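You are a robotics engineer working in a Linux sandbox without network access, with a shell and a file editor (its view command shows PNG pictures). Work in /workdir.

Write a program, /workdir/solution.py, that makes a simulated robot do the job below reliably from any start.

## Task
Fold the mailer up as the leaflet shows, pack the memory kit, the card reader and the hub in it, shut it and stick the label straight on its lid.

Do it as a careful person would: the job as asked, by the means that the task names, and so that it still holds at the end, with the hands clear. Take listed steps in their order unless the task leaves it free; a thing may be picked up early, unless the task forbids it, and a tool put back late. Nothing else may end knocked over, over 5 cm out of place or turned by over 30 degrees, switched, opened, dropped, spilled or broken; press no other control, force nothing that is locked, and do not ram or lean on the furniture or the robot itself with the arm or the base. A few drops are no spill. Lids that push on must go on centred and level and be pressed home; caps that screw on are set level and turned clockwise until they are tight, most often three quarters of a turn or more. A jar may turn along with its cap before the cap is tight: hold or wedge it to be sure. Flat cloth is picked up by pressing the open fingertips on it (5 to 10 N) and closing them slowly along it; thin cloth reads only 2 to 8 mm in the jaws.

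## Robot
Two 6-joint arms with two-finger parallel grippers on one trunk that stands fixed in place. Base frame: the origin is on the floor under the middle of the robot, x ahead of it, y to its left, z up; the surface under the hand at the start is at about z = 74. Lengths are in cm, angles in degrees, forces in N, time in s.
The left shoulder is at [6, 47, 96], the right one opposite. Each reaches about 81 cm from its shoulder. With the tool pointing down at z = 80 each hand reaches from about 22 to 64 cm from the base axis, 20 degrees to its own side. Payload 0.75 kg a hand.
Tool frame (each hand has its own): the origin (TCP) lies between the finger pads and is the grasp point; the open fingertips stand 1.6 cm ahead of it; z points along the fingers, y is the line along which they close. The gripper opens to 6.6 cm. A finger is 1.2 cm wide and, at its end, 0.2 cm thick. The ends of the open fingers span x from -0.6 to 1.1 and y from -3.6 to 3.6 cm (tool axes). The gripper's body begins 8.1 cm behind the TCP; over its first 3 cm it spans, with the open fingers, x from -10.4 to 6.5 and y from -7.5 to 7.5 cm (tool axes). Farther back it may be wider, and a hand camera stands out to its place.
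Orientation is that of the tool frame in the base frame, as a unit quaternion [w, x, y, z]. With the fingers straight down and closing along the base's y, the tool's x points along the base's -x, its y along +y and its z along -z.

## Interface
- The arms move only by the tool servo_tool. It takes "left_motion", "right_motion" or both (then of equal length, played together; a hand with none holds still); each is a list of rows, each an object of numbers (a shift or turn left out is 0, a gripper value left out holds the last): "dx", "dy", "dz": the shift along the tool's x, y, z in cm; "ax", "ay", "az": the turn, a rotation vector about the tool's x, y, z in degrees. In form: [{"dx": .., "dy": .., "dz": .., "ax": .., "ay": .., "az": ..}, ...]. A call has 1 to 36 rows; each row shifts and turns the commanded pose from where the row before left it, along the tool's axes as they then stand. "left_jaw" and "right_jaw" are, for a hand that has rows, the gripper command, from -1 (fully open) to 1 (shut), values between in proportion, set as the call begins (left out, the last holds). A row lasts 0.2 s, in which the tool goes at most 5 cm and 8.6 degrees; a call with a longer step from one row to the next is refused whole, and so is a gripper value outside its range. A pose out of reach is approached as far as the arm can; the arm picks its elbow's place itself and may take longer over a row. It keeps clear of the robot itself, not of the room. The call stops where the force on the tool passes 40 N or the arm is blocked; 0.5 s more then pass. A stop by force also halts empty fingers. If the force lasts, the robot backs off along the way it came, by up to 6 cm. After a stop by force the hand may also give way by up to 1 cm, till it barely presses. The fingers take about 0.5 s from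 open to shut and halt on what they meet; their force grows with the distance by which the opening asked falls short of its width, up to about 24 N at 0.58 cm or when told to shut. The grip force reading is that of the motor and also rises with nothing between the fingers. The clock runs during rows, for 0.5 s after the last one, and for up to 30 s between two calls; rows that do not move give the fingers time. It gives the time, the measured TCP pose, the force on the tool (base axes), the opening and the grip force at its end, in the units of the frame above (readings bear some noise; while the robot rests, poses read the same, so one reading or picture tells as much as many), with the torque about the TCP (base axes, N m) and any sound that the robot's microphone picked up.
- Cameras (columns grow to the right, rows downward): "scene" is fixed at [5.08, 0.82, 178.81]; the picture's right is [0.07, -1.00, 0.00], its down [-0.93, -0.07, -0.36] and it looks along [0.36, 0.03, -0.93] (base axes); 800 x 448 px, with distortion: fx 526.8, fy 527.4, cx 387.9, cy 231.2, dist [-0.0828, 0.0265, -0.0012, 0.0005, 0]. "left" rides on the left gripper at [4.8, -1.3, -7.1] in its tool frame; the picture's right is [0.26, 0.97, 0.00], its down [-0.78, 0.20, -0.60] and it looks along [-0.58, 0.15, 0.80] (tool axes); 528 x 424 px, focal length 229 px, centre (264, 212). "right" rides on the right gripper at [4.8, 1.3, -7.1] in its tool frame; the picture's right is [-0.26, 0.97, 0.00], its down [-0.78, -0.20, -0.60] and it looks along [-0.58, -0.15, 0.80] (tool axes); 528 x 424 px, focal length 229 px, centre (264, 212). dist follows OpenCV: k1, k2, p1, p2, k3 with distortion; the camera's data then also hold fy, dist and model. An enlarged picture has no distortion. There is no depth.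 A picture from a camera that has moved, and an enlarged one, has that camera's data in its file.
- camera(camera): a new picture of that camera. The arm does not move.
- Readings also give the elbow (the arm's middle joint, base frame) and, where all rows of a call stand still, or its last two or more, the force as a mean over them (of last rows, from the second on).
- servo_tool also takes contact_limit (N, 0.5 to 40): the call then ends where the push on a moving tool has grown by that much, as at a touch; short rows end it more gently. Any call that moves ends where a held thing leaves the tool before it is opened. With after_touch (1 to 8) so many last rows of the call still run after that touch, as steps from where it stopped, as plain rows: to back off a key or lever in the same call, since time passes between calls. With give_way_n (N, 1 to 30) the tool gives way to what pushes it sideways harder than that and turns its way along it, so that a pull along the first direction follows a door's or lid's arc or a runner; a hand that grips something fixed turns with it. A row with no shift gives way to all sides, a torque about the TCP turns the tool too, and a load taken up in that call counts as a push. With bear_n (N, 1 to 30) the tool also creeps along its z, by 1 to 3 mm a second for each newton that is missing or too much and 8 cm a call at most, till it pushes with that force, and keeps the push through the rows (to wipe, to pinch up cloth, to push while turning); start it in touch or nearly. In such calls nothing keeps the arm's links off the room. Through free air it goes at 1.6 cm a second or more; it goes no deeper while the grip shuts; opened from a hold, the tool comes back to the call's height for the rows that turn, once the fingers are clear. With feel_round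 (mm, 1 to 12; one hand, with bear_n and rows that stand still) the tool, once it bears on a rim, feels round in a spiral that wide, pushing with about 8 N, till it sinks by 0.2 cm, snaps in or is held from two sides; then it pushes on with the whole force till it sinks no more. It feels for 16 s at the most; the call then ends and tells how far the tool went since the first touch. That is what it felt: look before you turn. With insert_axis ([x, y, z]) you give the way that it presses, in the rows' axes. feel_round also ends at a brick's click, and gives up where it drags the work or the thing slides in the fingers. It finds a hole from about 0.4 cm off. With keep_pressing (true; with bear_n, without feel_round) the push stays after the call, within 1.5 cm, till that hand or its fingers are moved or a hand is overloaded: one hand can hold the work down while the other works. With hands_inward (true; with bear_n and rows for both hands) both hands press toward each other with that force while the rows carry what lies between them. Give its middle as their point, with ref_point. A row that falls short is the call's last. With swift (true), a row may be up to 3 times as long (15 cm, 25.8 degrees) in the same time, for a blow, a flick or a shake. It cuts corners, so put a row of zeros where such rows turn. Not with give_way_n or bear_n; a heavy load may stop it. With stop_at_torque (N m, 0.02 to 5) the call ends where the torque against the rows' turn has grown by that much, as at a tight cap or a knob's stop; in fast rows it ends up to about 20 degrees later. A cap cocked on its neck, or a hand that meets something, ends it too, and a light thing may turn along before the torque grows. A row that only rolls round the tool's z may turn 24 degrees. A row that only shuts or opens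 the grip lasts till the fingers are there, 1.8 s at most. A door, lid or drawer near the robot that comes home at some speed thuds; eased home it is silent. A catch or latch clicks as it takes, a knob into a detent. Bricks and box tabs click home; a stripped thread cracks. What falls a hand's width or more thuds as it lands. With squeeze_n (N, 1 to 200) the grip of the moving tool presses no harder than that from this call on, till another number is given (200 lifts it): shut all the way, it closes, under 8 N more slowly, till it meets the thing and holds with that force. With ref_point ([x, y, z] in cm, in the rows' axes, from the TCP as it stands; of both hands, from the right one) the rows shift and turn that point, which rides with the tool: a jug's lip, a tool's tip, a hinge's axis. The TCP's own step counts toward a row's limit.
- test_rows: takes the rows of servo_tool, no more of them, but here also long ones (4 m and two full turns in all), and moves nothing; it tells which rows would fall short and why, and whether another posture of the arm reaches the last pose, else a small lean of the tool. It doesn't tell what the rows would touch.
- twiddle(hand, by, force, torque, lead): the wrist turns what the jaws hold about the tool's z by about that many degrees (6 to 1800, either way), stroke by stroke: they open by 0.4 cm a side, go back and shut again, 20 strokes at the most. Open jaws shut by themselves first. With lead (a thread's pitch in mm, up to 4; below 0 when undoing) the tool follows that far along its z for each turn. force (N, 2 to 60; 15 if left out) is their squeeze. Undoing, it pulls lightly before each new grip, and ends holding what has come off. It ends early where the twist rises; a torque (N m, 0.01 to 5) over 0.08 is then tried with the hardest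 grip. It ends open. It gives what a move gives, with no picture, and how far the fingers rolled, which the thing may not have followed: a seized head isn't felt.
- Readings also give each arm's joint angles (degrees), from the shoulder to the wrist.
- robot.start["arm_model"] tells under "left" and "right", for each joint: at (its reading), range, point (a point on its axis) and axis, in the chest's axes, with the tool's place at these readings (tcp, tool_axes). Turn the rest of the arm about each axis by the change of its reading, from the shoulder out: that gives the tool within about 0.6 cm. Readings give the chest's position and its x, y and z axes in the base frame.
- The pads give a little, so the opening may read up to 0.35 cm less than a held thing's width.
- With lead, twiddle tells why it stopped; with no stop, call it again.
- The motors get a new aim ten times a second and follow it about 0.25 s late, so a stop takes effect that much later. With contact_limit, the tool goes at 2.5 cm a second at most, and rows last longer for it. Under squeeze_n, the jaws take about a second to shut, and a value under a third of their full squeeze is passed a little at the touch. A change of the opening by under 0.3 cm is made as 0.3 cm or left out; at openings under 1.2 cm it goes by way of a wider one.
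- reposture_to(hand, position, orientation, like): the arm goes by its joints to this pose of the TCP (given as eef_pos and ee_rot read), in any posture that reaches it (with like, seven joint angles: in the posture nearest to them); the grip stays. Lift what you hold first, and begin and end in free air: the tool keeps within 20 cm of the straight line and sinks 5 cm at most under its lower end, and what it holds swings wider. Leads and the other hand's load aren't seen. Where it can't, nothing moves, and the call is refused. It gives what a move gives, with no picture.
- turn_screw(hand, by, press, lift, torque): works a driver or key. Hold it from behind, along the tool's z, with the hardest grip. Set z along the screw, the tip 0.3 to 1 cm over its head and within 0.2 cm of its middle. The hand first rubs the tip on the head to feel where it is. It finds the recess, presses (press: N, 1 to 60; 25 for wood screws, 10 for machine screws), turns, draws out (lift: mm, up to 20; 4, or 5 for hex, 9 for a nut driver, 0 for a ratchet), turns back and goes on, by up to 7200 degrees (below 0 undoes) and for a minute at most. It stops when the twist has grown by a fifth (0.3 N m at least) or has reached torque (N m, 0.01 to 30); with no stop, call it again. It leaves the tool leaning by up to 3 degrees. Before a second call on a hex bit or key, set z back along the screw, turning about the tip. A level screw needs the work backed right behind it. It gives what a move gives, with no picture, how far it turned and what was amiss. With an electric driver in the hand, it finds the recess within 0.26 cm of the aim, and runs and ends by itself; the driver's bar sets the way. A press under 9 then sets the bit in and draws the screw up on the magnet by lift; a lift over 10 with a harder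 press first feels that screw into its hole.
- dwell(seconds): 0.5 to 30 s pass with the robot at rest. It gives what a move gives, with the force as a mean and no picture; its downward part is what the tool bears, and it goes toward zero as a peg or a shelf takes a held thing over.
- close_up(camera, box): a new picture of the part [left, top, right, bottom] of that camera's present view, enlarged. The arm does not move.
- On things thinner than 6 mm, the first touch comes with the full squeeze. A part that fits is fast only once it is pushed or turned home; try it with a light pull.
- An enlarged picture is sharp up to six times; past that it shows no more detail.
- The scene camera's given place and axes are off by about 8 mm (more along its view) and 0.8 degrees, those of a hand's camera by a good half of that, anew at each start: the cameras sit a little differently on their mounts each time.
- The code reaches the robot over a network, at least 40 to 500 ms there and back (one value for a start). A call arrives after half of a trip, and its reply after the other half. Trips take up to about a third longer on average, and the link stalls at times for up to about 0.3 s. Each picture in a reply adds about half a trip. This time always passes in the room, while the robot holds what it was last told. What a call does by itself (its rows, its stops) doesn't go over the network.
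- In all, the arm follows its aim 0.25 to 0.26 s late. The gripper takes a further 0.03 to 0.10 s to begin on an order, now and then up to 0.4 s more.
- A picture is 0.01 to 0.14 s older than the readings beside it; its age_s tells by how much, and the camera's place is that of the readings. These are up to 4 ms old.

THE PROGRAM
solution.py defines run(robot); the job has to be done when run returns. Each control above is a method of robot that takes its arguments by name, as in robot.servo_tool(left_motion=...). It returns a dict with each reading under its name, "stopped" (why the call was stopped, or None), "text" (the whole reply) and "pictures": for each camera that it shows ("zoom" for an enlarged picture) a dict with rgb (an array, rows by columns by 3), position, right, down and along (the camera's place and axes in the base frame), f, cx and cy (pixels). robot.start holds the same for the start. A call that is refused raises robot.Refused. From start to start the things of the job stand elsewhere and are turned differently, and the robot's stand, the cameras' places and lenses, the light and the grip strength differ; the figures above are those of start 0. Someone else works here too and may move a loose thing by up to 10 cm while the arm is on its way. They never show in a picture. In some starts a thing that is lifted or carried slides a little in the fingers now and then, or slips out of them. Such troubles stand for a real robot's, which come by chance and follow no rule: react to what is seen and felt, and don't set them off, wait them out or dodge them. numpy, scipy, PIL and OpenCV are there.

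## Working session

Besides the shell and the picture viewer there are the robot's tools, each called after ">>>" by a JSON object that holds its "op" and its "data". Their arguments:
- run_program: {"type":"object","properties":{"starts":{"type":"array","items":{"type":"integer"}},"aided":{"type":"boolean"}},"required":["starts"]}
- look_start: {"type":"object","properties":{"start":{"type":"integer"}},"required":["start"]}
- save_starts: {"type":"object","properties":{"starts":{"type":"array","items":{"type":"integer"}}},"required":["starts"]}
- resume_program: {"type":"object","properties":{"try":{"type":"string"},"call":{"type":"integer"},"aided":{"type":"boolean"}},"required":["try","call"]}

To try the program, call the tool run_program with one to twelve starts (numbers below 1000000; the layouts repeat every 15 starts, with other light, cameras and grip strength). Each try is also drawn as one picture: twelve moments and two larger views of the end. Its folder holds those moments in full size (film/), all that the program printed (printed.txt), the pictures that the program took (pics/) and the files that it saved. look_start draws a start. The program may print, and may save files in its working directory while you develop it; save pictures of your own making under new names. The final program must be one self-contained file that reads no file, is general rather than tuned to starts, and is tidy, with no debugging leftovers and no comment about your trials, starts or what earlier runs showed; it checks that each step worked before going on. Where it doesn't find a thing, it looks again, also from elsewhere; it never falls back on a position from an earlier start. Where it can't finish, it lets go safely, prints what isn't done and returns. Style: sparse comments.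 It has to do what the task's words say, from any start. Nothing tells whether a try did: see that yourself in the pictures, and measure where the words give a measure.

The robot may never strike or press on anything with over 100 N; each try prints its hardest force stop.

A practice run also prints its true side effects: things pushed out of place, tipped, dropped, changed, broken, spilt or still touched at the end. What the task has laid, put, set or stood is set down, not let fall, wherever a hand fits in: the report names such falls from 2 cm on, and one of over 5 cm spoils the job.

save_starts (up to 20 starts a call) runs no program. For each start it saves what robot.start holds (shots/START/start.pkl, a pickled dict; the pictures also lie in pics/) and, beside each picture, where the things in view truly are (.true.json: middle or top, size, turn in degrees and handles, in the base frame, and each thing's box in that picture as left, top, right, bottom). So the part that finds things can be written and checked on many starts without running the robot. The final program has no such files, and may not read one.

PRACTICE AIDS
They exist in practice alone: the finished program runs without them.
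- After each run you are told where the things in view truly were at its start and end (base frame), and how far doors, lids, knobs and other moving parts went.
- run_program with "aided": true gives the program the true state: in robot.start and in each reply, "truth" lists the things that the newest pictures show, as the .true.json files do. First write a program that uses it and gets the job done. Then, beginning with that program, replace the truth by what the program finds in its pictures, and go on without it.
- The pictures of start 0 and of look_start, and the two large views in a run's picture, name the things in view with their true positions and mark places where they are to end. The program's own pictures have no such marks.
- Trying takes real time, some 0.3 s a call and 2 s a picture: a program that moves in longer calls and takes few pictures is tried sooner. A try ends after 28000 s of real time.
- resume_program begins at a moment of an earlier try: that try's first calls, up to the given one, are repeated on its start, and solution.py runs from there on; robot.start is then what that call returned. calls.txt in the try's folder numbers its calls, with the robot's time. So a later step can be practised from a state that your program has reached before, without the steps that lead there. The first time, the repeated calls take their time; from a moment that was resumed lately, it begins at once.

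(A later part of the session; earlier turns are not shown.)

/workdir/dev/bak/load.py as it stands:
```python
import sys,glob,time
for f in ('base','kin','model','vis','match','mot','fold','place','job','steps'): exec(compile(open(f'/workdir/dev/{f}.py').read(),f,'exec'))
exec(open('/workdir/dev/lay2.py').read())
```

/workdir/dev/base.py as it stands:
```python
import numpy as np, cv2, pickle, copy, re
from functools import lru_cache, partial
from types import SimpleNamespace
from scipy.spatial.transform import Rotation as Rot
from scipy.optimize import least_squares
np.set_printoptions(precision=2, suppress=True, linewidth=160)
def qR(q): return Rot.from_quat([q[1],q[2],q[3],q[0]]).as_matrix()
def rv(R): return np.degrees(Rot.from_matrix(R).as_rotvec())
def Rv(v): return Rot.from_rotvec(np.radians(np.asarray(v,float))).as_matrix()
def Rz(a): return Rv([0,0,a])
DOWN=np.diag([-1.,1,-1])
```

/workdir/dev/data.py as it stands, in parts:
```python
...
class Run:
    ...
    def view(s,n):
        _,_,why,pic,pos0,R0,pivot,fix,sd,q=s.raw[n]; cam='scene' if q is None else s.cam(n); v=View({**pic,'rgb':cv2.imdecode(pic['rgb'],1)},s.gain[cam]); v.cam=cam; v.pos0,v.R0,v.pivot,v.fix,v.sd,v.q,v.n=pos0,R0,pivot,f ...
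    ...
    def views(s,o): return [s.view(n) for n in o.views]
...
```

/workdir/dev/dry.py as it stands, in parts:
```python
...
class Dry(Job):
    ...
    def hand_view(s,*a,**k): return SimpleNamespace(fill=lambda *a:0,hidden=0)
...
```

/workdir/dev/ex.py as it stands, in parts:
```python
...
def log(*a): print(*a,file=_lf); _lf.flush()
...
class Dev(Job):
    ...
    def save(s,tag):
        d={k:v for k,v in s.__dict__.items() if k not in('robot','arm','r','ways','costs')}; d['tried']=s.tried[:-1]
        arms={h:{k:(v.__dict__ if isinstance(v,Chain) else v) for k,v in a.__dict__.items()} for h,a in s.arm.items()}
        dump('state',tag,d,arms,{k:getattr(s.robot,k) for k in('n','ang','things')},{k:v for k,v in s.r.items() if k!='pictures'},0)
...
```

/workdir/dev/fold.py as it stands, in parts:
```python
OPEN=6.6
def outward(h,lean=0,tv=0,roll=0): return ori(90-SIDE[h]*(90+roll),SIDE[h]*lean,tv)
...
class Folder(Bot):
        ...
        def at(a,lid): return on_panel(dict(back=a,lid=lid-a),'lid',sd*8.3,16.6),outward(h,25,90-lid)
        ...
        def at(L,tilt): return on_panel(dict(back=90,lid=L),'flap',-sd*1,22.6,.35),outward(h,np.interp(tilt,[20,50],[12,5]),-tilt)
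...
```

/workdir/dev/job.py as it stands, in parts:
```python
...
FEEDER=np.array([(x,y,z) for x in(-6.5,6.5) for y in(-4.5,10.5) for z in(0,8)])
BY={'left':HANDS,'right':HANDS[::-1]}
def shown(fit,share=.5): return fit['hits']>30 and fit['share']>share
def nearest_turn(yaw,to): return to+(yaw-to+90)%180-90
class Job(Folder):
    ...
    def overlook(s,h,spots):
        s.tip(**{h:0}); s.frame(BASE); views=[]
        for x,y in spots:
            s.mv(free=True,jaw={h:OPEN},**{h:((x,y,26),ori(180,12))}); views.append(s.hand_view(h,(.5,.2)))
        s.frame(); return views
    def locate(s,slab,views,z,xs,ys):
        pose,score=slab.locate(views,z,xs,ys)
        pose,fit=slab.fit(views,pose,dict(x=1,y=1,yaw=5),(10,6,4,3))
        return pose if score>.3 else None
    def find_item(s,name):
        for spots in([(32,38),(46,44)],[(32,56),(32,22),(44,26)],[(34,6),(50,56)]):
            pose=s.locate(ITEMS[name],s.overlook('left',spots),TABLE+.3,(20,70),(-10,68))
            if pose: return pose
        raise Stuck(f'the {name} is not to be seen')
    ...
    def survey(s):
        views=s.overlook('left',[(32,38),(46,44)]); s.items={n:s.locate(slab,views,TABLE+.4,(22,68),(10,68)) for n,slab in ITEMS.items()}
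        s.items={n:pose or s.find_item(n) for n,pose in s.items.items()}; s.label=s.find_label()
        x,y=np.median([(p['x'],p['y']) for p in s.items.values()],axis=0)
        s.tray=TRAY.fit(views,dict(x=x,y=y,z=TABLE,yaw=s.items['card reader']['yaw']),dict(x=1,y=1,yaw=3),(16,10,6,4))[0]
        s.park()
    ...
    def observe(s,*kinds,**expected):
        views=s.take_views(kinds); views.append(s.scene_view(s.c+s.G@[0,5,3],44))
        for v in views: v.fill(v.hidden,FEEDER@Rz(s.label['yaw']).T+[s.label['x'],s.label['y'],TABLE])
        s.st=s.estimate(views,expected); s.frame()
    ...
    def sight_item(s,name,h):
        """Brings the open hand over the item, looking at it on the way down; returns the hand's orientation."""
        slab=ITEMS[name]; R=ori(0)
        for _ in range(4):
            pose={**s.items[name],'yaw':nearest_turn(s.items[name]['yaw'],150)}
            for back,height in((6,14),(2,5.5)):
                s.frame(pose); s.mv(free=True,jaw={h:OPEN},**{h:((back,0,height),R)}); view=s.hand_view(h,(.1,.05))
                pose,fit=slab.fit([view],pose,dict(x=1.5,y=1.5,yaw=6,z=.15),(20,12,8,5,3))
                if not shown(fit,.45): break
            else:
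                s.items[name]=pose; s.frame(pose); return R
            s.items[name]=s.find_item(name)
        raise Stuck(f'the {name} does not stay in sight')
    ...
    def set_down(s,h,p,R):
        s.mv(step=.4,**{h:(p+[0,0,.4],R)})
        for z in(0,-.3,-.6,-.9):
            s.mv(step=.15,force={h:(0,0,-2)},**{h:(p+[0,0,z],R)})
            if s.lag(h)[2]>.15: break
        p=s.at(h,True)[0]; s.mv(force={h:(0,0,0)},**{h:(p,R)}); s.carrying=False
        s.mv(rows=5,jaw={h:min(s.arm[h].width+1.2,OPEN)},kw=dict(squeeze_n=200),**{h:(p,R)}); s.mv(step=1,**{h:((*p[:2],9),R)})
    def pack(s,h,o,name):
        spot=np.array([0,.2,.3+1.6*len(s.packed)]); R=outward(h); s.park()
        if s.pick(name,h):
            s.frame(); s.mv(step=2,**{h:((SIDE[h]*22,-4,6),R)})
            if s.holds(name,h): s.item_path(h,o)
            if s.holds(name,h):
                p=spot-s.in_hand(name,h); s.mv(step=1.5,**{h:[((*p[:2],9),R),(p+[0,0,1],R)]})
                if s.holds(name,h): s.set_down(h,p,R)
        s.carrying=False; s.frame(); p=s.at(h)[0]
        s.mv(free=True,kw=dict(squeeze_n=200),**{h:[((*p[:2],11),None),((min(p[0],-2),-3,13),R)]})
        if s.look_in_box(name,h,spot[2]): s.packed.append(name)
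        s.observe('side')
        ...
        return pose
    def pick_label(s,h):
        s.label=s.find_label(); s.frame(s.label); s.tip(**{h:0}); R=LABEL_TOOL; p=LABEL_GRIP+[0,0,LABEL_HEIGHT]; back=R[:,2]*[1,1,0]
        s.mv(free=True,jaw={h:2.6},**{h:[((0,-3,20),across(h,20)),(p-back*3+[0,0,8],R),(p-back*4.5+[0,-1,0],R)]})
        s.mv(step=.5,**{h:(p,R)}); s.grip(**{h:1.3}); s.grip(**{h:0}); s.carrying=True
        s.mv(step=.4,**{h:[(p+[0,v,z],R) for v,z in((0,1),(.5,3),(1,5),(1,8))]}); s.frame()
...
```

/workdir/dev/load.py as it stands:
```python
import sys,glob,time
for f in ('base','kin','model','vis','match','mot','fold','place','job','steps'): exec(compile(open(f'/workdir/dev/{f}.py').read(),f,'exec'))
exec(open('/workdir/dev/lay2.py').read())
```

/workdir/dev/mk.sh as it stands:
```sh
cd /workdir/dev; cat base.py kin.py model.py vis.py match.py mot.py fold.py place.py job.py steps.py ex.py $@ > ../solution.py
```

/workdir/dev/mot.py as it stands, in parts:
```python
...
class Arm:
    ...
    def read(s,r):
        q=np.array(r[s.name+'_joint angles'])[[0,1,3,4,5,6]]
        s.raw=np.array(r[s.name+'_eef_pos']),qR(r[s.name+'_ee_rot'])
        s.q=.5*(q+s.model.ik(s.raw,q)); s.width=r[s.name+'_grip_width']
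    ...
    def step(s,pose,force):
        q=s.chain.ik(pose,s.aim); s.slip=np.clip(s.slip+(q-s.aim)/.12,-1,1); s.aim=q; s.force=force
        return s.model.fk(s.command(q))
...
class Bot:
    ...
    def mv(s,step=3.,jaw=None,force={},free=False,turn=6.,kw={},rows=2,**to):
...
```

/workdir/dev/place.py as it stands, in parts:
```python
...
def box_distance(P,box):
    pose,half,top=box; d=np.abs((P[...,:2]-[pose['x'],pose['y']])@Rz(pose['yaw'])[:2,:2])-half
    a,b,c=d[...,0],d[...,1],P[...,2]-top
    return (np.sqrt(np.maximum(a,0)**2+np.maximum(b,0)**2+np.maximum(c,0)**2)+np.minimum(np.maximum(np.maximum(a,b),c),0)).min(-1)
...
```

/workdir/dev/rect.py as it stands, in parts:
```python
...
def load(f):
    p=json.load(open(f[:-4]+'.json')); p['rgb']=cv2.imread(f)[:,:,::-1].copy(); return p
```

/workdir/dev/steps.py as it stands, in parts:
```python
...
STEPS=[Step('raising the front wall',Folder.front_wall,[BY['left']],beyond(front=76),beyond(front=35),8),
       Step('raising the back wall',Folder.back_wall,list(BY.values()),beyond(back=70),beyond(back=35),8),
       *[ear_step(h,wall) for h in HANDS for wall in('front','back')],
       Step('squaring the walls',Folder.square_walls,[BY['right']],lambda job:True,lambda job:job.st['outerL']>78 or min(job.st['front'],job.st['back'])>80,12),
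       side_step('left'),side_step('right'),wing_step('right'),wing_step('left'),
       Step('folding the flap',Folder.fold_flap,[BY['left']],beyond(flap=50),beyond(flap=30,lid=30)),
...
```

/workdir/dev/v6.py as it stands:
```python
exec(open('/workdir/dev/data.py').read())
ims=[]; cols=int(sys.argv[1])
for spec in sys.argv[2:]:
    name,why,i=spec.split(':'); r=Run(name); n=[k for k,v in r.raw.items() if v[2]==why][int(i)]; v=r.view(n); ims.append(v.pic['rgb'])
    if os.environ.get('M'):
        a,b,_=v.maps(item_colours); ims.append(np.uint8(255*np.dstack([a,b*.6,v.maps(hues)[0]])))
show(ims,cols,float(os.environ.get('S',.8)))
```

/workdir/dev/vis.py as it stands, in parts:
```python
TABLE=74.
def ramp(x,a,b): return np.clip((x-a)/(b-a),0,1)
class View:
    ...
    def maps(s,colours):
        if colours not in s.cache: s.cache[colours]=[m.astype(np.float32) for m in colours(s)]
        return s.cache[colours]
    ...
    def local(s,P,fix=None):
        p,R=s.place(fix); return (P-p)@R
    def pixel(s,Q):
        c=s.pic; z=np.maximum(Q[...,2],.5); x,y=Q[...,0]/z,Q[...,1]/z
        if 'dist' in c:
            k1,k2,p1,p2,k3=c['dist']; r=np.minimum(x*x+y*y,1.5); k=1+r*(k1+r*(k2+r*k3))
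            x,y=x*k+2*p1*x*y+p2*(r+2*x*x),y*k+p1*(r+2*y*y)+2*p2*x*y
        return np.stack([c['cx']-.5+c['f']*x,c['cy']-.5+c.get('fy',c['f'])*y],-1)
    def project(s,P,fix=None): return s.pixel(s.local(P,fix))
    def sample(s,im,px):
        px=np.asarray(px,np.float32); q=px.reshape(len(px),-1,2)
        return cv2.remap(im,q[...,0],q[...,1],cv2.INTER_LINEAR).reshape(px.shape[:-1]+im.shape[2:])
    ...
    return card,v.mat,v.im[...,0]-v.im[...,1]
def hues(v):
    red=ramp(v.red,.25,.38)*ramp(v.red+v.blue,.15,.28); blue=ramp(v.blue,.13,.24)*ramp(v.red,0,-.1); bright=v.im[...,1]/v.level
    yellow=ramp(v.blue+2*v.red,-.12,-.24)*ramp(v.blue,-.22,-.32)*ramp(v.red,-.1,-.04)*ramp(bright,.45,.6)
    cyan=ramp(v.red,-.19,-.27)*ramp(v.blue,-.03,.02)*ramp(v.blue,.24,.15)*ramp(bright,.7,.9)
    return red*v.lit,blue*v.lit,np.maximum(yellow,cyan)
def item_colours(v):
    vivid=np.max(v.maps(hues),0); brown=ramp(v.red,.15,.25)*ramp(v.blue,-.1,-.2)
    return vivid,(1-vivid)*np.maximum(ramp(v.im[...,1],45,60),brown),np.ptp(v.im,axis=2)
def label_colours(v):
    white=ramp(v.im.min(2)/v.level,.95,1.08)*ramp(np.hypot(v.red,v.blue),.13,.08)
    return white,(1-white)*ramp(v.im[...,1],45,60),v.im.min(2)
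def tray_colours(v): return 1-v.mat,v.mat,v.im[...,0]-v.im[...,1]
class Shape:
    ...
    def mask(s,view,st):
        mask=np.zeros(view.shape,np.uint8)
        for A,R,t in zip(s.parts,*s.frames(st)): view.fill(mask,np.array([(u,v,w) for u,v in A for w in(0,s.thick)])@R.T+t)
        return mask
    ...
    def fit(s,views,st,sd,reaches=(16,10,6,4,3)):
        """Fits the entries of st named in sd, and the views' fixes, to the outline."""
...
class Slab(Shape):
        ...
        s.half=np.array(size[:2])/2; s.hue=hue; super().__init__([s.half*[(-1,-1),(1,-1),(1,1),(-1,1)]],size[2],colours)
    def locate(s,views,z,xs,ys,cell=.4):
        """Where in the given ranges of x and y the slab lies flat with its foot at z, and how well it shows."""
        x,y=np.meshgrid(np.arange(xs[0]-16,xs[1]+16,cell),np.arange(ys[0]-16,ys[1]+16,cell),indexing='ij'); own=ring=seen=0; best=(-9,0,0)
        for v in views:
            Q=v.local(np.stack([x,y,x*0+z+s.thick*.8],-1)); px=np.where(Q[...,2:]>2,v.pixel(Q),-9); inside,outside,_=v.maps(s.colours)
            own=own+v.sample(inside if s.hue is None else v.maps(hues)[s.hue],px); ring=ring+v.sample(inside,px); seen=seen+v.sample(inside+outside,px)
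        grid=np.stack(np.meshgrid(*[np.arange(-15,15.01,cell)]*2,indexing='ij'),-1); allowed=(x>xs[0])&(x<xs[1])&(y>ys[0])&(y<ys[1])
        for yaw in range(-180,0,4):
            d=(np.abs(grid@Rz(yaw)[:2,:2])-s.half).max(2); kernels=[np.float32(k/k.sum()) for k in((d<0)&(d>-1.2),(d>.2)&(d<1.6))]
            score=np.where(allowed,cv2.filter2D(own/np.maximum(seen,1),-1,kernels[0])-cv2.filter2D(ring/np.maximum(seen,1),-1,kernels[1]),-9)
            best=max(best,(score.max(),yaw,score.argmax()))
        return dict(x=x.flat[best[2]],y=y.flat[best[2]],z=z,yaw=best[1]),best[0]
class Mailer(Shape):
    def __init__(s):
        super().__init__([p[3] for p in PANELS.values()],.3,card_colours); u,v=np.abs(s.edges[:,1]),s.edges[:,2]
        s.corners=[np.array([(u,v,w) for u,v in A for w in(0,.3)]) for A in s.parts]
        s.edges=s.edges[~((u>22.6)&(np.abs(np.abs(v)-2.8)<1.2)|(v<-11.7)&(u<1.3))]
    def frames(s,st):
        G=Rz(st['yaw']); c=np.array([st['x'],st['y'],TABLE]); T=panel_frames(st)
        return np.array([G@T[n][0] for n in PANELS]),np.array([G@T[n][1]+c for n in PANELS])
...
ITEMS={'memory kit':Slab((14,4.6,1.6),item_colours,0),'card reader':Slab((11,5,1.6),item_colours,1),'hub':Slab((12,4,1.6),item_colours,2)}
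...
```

View /tmp/a.png

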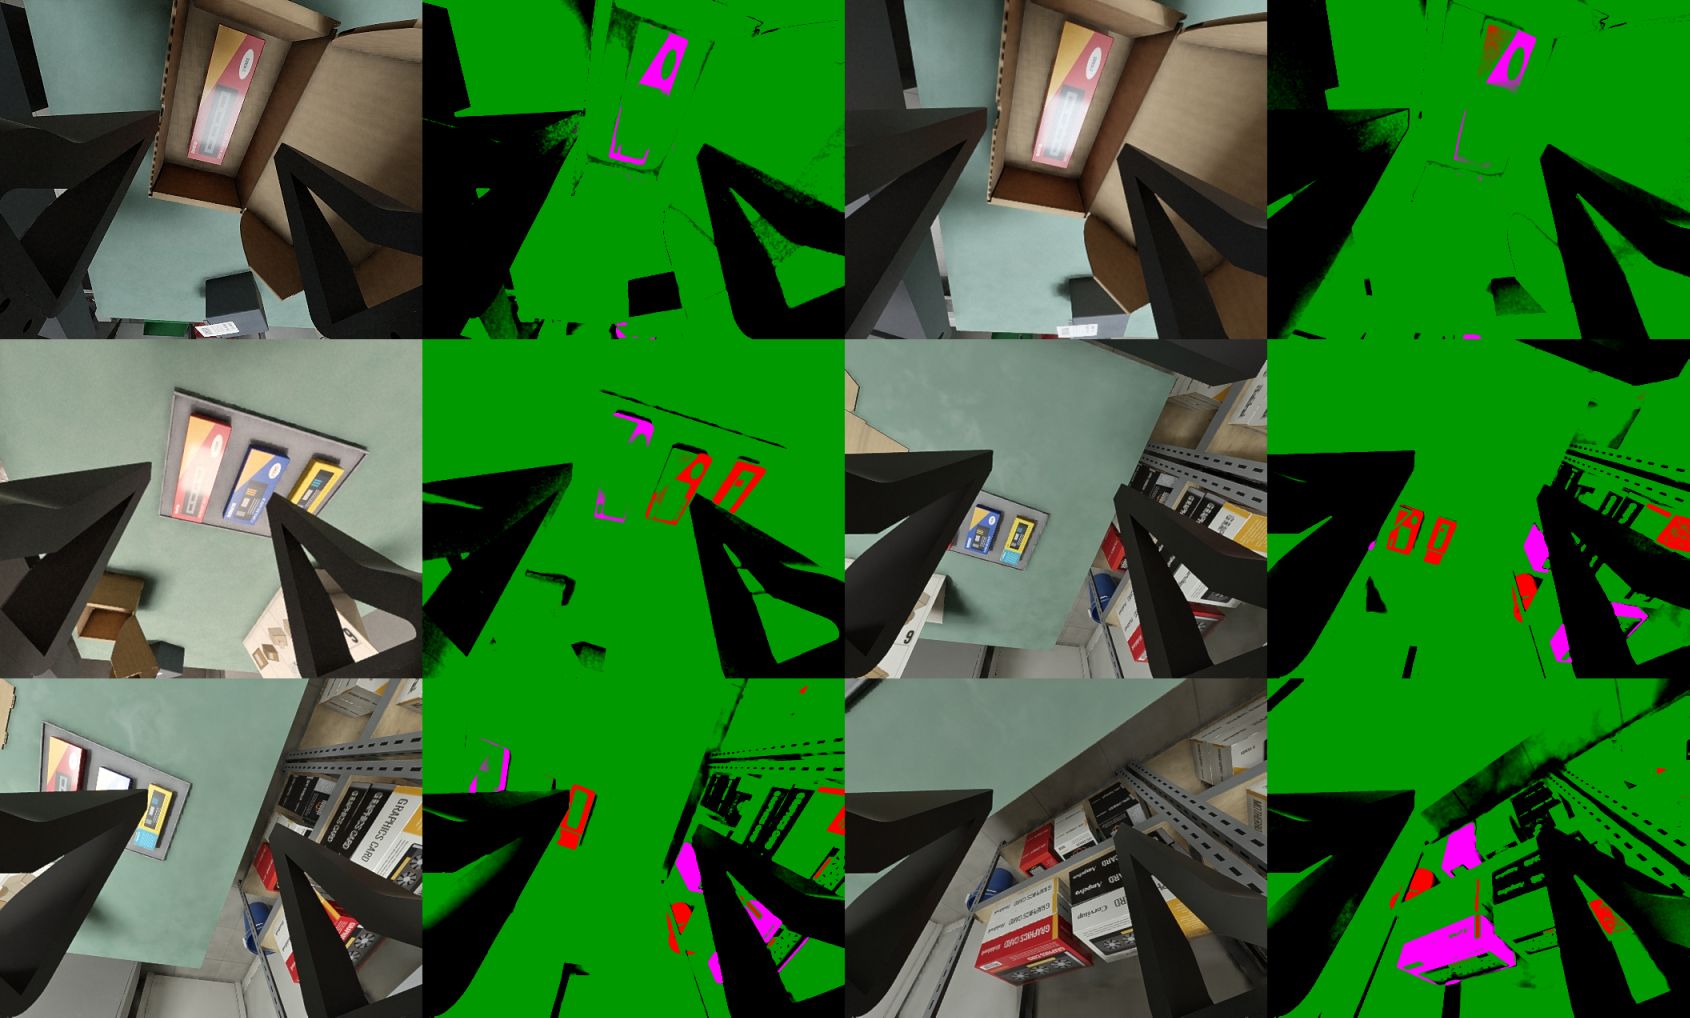

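```bash
cd /workdir/dev; cat > v7.py <<'E'
exec(open('/workdir/dev/data.py').read())
rng=np.random.default_rng(0); IN=[];OUT=[]; cases=[]
for d in sorted(glob.glob('/workdir/runs/079*')+glob.glob('/workdir/runs/068*')+glob.glob('/workdir/runs/067_start7')):
    r=Run(d.split('/')[-1]); done=set()
    for _,name,why,ns,st,t in r.slabs:
        if name not in ITEMS or not t or why=='in_hand': continue
        for n in ns:
            if (name,n) in done: continue
            done.add((name,n)); v=r.view(n); S=ITEMS[name]; p=dict(x=t['centre'][0],y=t['centre'][1],z=t['centre'][2]-.8,yaw=t['yaw'])
            p,f=S.fit([v],p,dict(x=.5,y=.5),(10,6,4,3))
            if f['share']<.25: continue
            R=Rz(p['yaw']); c=np.array([p['x'],p['y'],p['z']]); g=rng.uniform(-1,1,(3000,2))*(S.half+2); dd=(np.abs(g)-S.half).max(1)
            m=S.mask(v,p); m=cv2.dilate(m,np.ones((7,7)))
            for L,k,z in((IN,(dd<-.25)&(dd>-.7),1.6),(OUT,dd>.3,0)):
                px=v.project(np.c_[g[k],np.full(k.sum(),z)]@R.T+c); ok=(px>2).all(1)&(px<[525,421]).all(1)
                if z==0: ok&=v.sample(m,px)==0
                px=px[ok][:150]
                if len(px): L.append(np.c_[v.sample(v.red,px),v.sample(v.blue,px),v.sample(v.im[...,1],px)/v.level,v.sample(v.lit,px),np.full(len(px),list(ITEMS).index(name))])
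IN=np.vstack(IN); OUT=np.vstack(OUT); np.savez('/tmp/px.npz',IN=IN,OUT=OUT); print(len(IN),len(OUT))
E
python v7.py; cat > v8.py <<'E'
import numpy as np,cv2
D=np.load('/tmp/px.npz'); ims=[]
for lo,hi in((.2,.5),(.5,.8),(.8,1),(1,1.15),(1.15,1.3),(1.3,3)):
    H=[]
    for A in(D['IN'],D['OUT']):
        m=(A[:,2]>lo)&(A[:,2]<=hi); H.append(np.histogram2d(A[m,1],A[m,0],100,[(-1,1),(-.8,1.2)])[0])
    im=np.uint8(np.clip(np.dstack([H[0]*0,np.log1p(H[1]),np.log1p(H[0])])*60,0,255))[::-1]; im=cv2.resize(im,None,fx=4,fy=4,interpolation=cv2.INTER_NEAREST)
    for k in range(0,400,40): im[k,:,0]=160; im[:,k,0]=160
    im[200]=120; im[:,160]=120; cv2.putText(im,'%.2f-%.2f'%(lo,hi),(250,20),0,.6,(255,255,255)); ims.append(im)
cv2.imwrite('/tmp/a.png',np.vstack([np.hstack(ims[:3]),np.hstack(ims[3:])]))
E
python v8.py
```

```text
18916 19050
```

View /tmp/a.png

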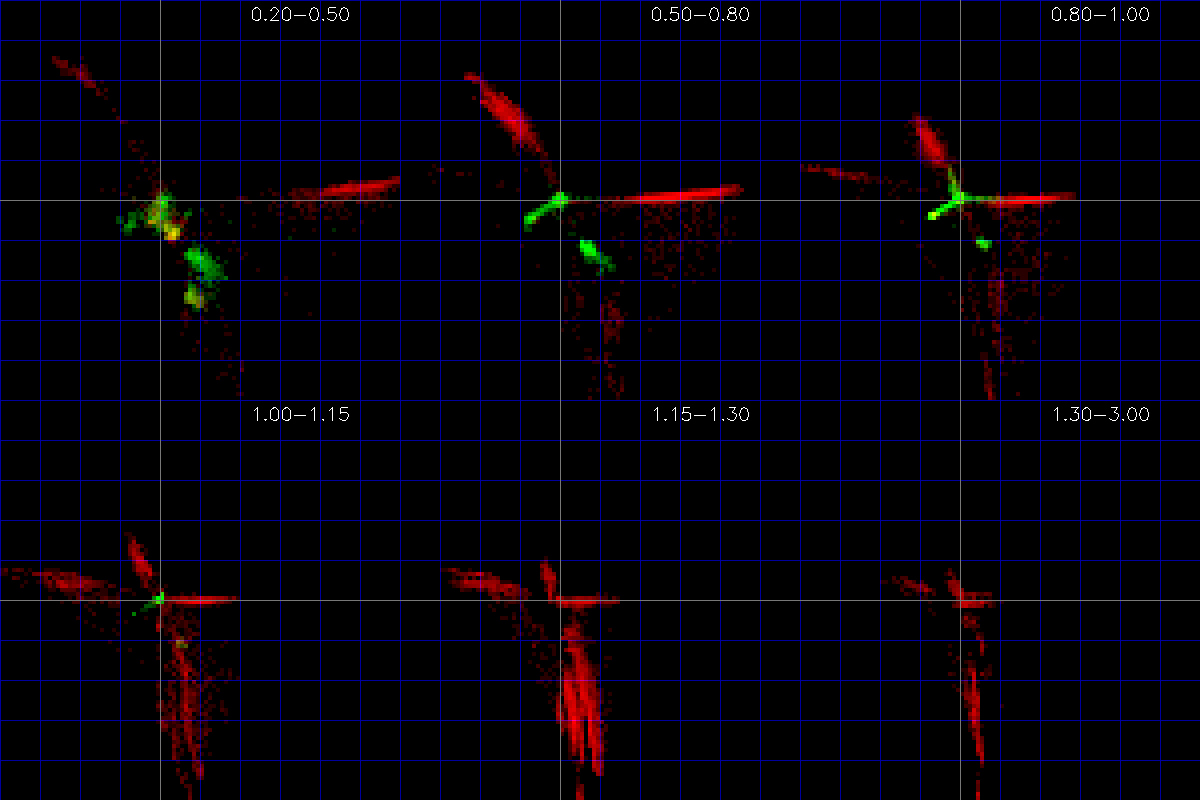

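```bash
cd /workdir/dev; python - <<'E'
s=open('vis.py').read()
a=s.index("def hues(v):"); b=s.index("def label_colours")
s=s[:a]+'''def hues(v):
    """The colours that tell the three items apart, and those that they share: orange print and glare."""
    bright=v.im[...,1]/v.level; tint=v.blue+.7*v.red
    red=ramp(v.red,.08,.15)*ramp(tint,0,.07); blue=ramp(v.blue,.08,.15)*ramp(tint,0,.05)*(1-red)
    cyan=ramp(v.red,-.13,-.2)*ramp(v.blue,-.02,.03)*(1-blue)*ramp(bright,.6,.8)
    gold=ramp(v.blue-.5*np.minimum(bright-1,0),-.3,-.38)*ramp(bright,.45,.55)
    return red*v.lit,blue*v.lit,np.maximum(gold*ramp(v.blue+4.5*v.red,.05,-.05),cyan),np.maximum(gold,ramp(bright,1.1,1.2))
def item_colours(v):
    vivid=np.max(v.maps(hues),0); brown=ramp(v.red,.15,.25)*ramp(v.blue,-.1,-.2)
    return vivid,(1-vivid)*np.maximum(ramp(v.im[...,1],45,60),brown),vivid*100
'''+s[b:]
a=s.index("    def locate(s,views"); b=s.index("class Mailer")
s=s[:a]+'''    def evidence(s,v):
        """For each pixel: how like this very slab it is, how like any such slab, whether it can be judged, and how like the mat it is."""
        inside,outside,_=v.maps(s.colours)
        own=inside if s.hue is None else .3*inside+1.7*v.maps(hues)[s.hue]-sum(v.maps(hues)[:3])
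        return np.dstack([own,inside,inside+outside,v.mat]).astype(np.float32)
    def locate(s,views,z,xs,ys,cell=.4):
        """Where over the mat, in the given ranges of x and y, the slab lies flat with its foot at z, and how well it shows."""
        x,y=np.meshgrid(np.arange(xs[0]-16,xs[1]+16,cell),np.arange(ys[0]-16,ys[1]+16,cell),indexing='ij'); total=0; best=(-9,0,0)
        for v in views:
            Q=v.local(np.stack([x,y,x*0+z+s.thick*.8],-1)); total=total+v.sample(s.evidence(v),np.where(Q[...,2:]>2,v.pixel(Q),-9))
        own,ring,_,mat=(total[...,k]/np.maximum(total[...,2],1) for k in range(4))
        mat=cv2.morphologyEx(np.uint8(mat>.7),cv2.MORPH_OPEN,np.ones((9,9)))
        if mat.any(): cv2.fillConvexPoly(mat,cv2.convexHull(cv2.findNonZero(mat)),1)
        grid=np.stack(np.meshgrid(*[np.arange(-10,10.01,cell)]*2,indexing='ij'),-1); allowed=(x>xs[0])&(x<xs[1])&(y>ys[0])&(y<ys[1])&(mat>0)
        for yaw in range(-180,0,4):
            d=(np.abs(grid@Rz(yaw)[:2,:2])-s.half).max(2); kernels=[np.float32(k/k.sum()) for k in((d<0)&(d>-1.2),(d>.2)&(d<1.6))]
            score=np.where(allowed,cv2.filter2D(own,-1,kernels[0])-cv2.filter2D(ring,-1,kernels[1]),-9)
            best=max(best,(score.max(),yaw,score.argmax()))
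        return dict(x=x.flat[best[2]],y=y.flat[best[2]],z=z,yaw=best[1]),best[0]
'''+s[b:]
open('vis.py','w').write(s)
E
cat > tslab.py <<'E'
exec(open('/workdir/dev/data.py').read())
for d in sorted(sum([glob.glob('/workdir/runs/%s*'%n) for n in sys.argv[1:]],[])):
    r=Run(d.split('/')[-1]); out=[]; done=set()
    for _,name,why,ns,st,t in r.slabs:
        if not t or name=='order tray' or (name,ns[0]) in done or len(out)>9: continue
        done.add((name,ns[0])); V=[r.view(n) for n in ns]; S=ITEMS.get(name,LABEL); score=np.nan; kind=r.raw[ns[0]][2]; c=t['centre']
        if why=='locate':
            box=((st['x']-4,st['x']+4),(st['y']-5,st['y']+5)) if kind=='look_in_box' else ((24,58),(-52,-14)) if name=='label' else ((20,70),(-10,68))
            st,score=S.locate(V,st['z'],*box); p,f=S.fit(V,st,dict(x=1,y=1,yaw=5),(10,6,4,3))
        else:
            if np.hypot(st['x']-c[0],st['y']-c[1])>5: continue
            p,f=S.fit(V,st,dict(x=1.5,y=1.5,yaw=6,z=.15),(20,12,8,5,3))
        e=np.hypot(p['x']-c[0],p['y']-c[1]); out.append('%s/%s %s%.2f e%.1f,%.0f'%(name[0],kind[:2],'%.2f '%score if why=='locate' else '',f['share'],e,nearest_turn(p['yaw'],t['yaw'])-t['yaw']))
    print(r.name[-2:],' | '.join(out))
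E
(python tslab.py 079 > /tmp/t1.txt & python tslab.py 068_start17 068_start18 068_start21 067 > /tmp/t2.txt; wait); cat /tmp/t1.txt /tmp/t2.txt
```

```text
10 m/ov 0.69 0.80 e0.5,-1 | c/ov 0.50 0.70 e0.6,-1 | h/ov 0.45 0.41 e0.6,0 | c/ov 0.48 0.74 e0.6,-1 | c/ov 0.59 0.56 e0.7,-0 | l/ov 0.91 0.95 e1.1,-0 | m/si 0.68 e0.5,-0 | m/si 0.92 e0.4,0 | m/in 0.87 e0.7,-0 | m/lo 0.16 0.48 e4.7,-0
15 m/ov 0.74 0.80 e0.6,-0 | c/ov 0.59 0.84 e0.5,-1 | h/ov 0.79 0.40 e0.8,-0 | l/ov 0.18 0.16 e22.9,-43 | m/si 0.56 e0.7,-0 | m/si 0.60 e0.6,-1 | m/in 0.88 e0.5,-0 | m/lo 0.44 0.48 e4.0,-2 | m/ov 0.28 0.08 e57.7,-50 | m/ov 0.28 0.07 e58.0,-51
16 m/ov 0.71 0.85 e0.2,-0 | c/ov 0.63 0.80 e0.3,-1 | h/ov 0.74 0.55 e0.3,-0 | l/ov 0.87 0.94 e0.3,1 | m/si 0.50 e0.3,-1 | m/ov 0.67 0.79 e0.2,-1 | m/si 0.67 e0.3,-1 | m/ov 0.62 0.81 e0.2,-0 | m/si 0.78 e0.4,-1 | m/ov 0.55 0.83 e0.2,-0
19 m/ov 0.68 0.55 e0.4,-1 | c/ov 0.67 0.77 e0.3,0 | h/ov 0.77 0.87 e0.8,0 | l/ov 0.82 0.57 e0.3,1 | m/si 0.78 e0.4,-0 | m/si 0.98 e0.4,0 | m/in 0.86 e0.2,0 | m/lo 0.26 0.45 e4.5,1 | m/ov 0.40 0.42 e2.8,0 | m/si 0.74 e0.1,0
20 m/ov 0.62 0.77 e0.4,-1 | c/ov 0.57 0.80 e0.5,-1 | h/ov 0.71 0.97 e0.3,0 | l/ov 0.95 0.97 e1.2,0 | m/si 0.67 e0.3,-1 | m/si 0.90 e0.5,-0 | m/in 0.87 e0.8,-0 | m/lo 0.29 0.43 e4.9,1 | m/ov 0.36 0.33 e3.3,-2 | m/ov 0.47 0.62 e1.1,-0
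23 m/ov 0.34 0.30 e0.3,-1 | c/ov 0.66 0.58 e0.4,0 | h/ov 0.74 0.73 e0.7,-0 | l/ov 0.93 0.64 e0.2,-1 | m/ov 0.38 0.31 e0.4,-1 | m/ov 0.38 0.34 e0.4,-1 | m/ov 0.40 0.33 e0.4,-1 | m/ov 0.41 0.33 e0.4,-1
t3 
t5 m/ov 0.71 0.80 e0.4,-1 | c/ov 0.62 0.77 e0.4,-1 | h/ov 0.76 0.97 e0.3,0 | l/ov 0.88 0.82 e0.8,0
t7 m/ov 0.72 0.87 e1.0,-0 | c/ov 0.71 0.75 e0.8,0 | h/ov 0.65 0.78 e0.7,1 | l/ov 0.83 0.84 e0.4,1 | m/si 0.82 e0.9,1 | m/si 0.82 e1.0,1 | m/in 0.78 e0.4,1 | m/in 0.87 e0.1,0 | c/si 0.80 e0.8,1 | c/si 0.83 e0.9,1
t8 m/ov 0.58 0.35 e0.5,-1 | c/ov 0.70 0.62 e0.1,0 | h/ov 0.76 0.67 e0.5,-1 | l/ov 0.91 0.97 e0.4,-0
17 m/ov 0.68 0.78 e0.5,-1 | c/ov 0.64 0.80 e0.4,-1 | h/ov 0.81 0.73 e0.3,-1 | l/ov 0.86 0.90 e0.4,-0
18 m/ov 0.64 0.85 e0.2,0 | c/ov 0.60 0.75 e0.1,0 | h/ov 0.76 0.51 e0.2,1 | l/ov 0.78 0.93 e0.2,0
21 m/ov 0.74 0.84 e1.2,0 | c/ov 0.70 0.81 e1.1,0 | h/ov 0.80 0.69 e1.0,1 | l/ov 0.78 0.89 e0.9,1
```

```bash
cd /workdir/dev; python - <<'E'
s=open('vis.py').read()
s=s.replace("def locate(s,views,z,xs,ys,cell=.4):","def locate(s,views,z,xs,ys,on_mat=False,cell=.4):").replace("Where over the mat, in the given ranges of x and y, the slab","Where in the given ranges of x and y the slab")
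s=s.replace("&(y<ys[1])&(mat>0)","&(y<ys[1])&(mat>=on_mat)")
open('vis.py','w').write(s)
s=open('tslab.py').read()
s=s.replace("((20,70),(-10,68))","((20,70),(-10,68),True)")
open('tslab.py','w').write(s)
E
python tslab.py 079_start10 079_start15 079_start19 079_start20 | tr '|' '\n' | grep -E "lo|l/"; M=1 S=.6 python v6.py 4 079_start15:look_in_box:0 079_start10:look_in_box:0 079_start16:sight_item:0 079_start19:overlook:0 079_start15:sight_item:1 079_start15:in_hand:0
```

```text
 l/ov 0.91 0.95 e1.1,-0 
 m/lo 0.49 0.72 e0.9,-1
 l/ov 0.86 0.93 e0.4,-1 
 m/lo 0.67 0.70 e0.7,-1 
 l/ov 0.82 0.57 e0.3,1 
 m/lo 0.55 0.63 e0.2,-0 
 l/ov 0.95 0.97 e1.2,0 
 m/lo 0.58 0.67 e0.9,-1 
```

View /tmp/a.png

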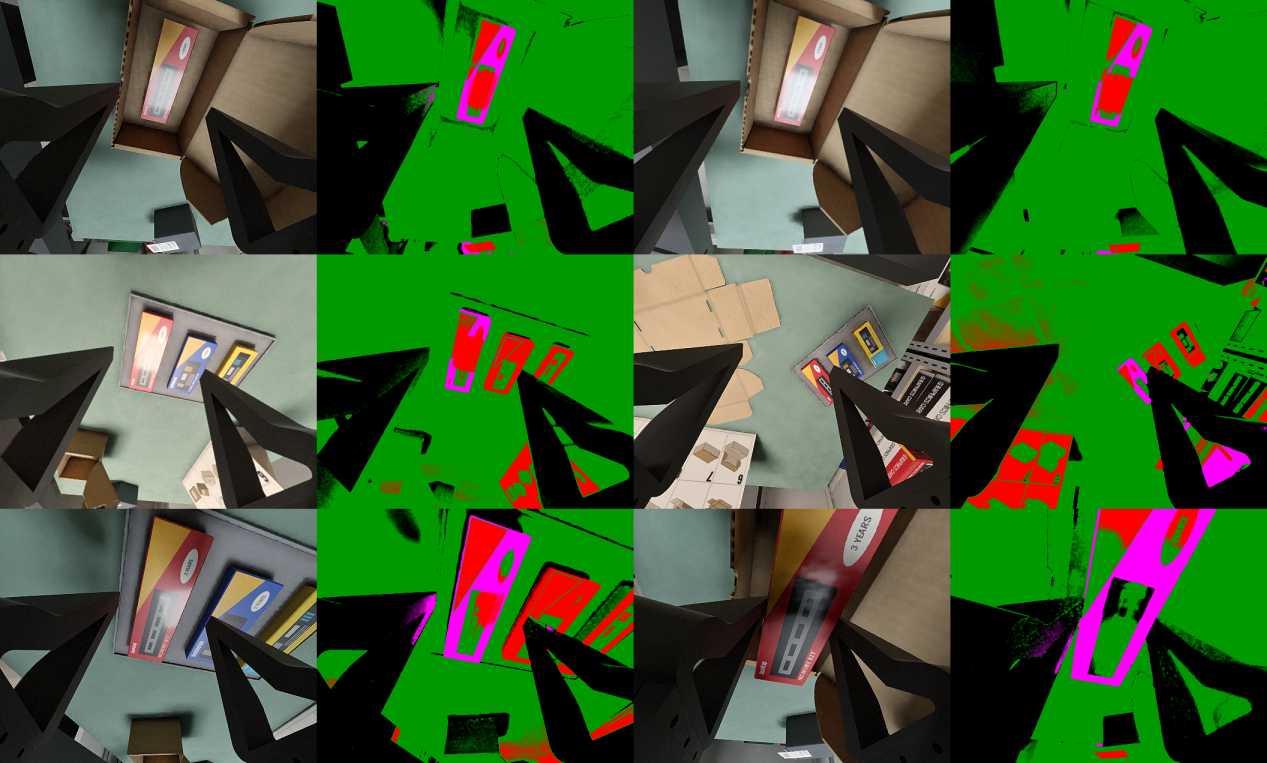

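```bash
cd /workdir/dev; python - <<'E'
s=open('vis.py').read()
s=s.replace("np.maximum(gold,ramp(bright,1.1,1.2))","np.maximum(gold,ramp(bright,1.1,1.2)*ramp(v.blue,-.18,-.12))")
s=s.replace('how like this very slab it is, how like any such slab, whether','how like this very slab it is, whether')
s=s.replace("np.dstack([own,inside,inside+outside,v.mat])","np.dstack([own,v.mat,inside+outside])").replace("whether it can be judged, and how like the mat it is","how like the mat, and whether it can be judged at all")
s=s.replace("own,ring,_,mat=(total[...,k]/np.maximum(total[...,2],1) for k in range(4))","own,mat=(total[...,k]/np.maximum(total[...,2],1) for k in(0,1))").replace("cv2.filter2D(ring,-1,kernels[1])","cv2.filter2D(np.maximum(own,0),-1,kernels[1])")
open('vis.py','w').write(s)
s=open('job.py').read()
s=s.replace("""    def locate(s,slab,views,z,xs,ys):
        pose,score=slab.locate(views,z,xs,ys)
        pose,fit=slab.fit(views,pose,dict(x=1,y=1,yaw=5),(10,6,4,3))
        return pose if score>.3 else None
""","""    def locate(s,slab,views,z,*area):
        pose,score=slab.locate(views,z,*area)
        pose,fit=slab.fit(views,pose,dict(x=1,y=1,yaw=5),(10,6,4,3))
        return pose if score>.3 and fit['share']>.15 else None
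""")
s=s.replace("for spots in([(32,38),(46,44)],[(32,56),(32,22),(44,26)],[(34,6),(50,56)]):","for spots in(TRAY_VIEWS,[(32,56),(32,22),(44,16)],[(34,6),(50,56)]):").replace("TABLE+.3,(20,70),(-10,68))","TABLE+.3,(20,70),(-15,68),True)")
s=s.replace("views=s.overlook('left',[(32,38),(46,44)]); s.items={n:s.locate(slab,views,TABLE+.4,(22,68),(10,68))","views=s.overlook('left',TRAY_VIEWS); s.items={n:s.locate(slab,views,TABLE+.4,(22,68),(10,68),True)")
s=s.replace("BY={'left'","TRAY_VIEWS=(42,26),(32,38),(46,44)\nBY={'left'")
s=s.replace("if not shown(fit,.45): break","if not shown(fit,.35): break")
a=s.index("        if s.look_in_box(name,h,spot[2])"); b=s.index("    def pick_label")
s=s[:a]+'''        s.items[name]=pose=s.look_in_box(name,h,spot[2]) or s.find_item(name)
        if box_distance(np.array([[pose['x'],pose['y'],0]]),(s.st,(7,4),7))<0: s.packed.append(name)
        s.observe('side')
    def look_in_box(s,name,h,z):
        x,y=s.c[:2]; views=[]
        for p,R in((-2,-1,13),outward(h,-5)),((-6,-2,13),outward(h,15)):
            s.mv(free=True,jaw={h:OPEN},**{h:(p,R)}); views.append(s.hand_view(h))
            if pose:=s.locate(ITEMS[name],views,TABLE+z,(x-4,x+4),(y-5,y+5)): return pose
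'''+s[b:]
open('job.py','w').write(s)
E
cat > cfg.py <<'E'
STEPS[:]=[k for k in STEPS if 'packing' in k.name]
Dev.plan=lambda s:None
def _position(s,step):
    s.count=getattr(s,'count',0)+1; s.save('%d'%s.count); log('== %d %s call %d t%d'%(s.count,step.name,s.robot.n,s.r['time'])); return BY['left']
Dev.position=_position
def _set_down(s,h,p,R):
    name=s.tried[-1][12:]
    def peek(tag):
        Job.hand_view(s,h); T=s.robot.things; m=T['mailer']; t=T[name]; log('    ',tag,Rz(-m['yaw'])@np.subtract(t['centre'],m['centre']),t['tilt'],s.at(h,True)[0],'%.2f'%s.arm[h].width)
    peek('over'); s.mv(step=.4,**{h:(p+[0,0,.4],R)}); peek('low'); Job.set_down(s,h,p,R); peek('left')
Dev.set_down=_set_down
E
sh mk.sh cfg.py; python tslab.py 079_start23 079_start10
```

```text
10 m/ov 0.70 0.80 e0.5,-1 | c/ov 0.49 0.71 e0.6,-1 | h/ov 0.44 0.38 e0.6,-0 | c/ov 0.47 0.74 e0.6,-1 | c/ov 0.59 0.56 e0.7,-0 | l/ov 0.91 0.95 e1.1,-0 | m/si 0.67 e0.5,-0 | m/si 0.92 e0.4,0 | m/in 0.87 e0.7,-0 | m/lo 0.49 0.72 e0.9,-1
23 m/ov 0.40 0.20 e0.3,-1 | c/ov 0.68 0.55 e0.4,-0 | h/ov 0.72 0.71 e0.7,-0 | l/ov 0.93 0.64 e0.2,-1 | m/ov 0.39 0.24 e0.4,-2 | m/ov 0.40 0.22 e0.4,-2 | m/ov 0.43 0.24 e0.4,-2 | m/ov 0.42 0.24 e0.4,-2
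```

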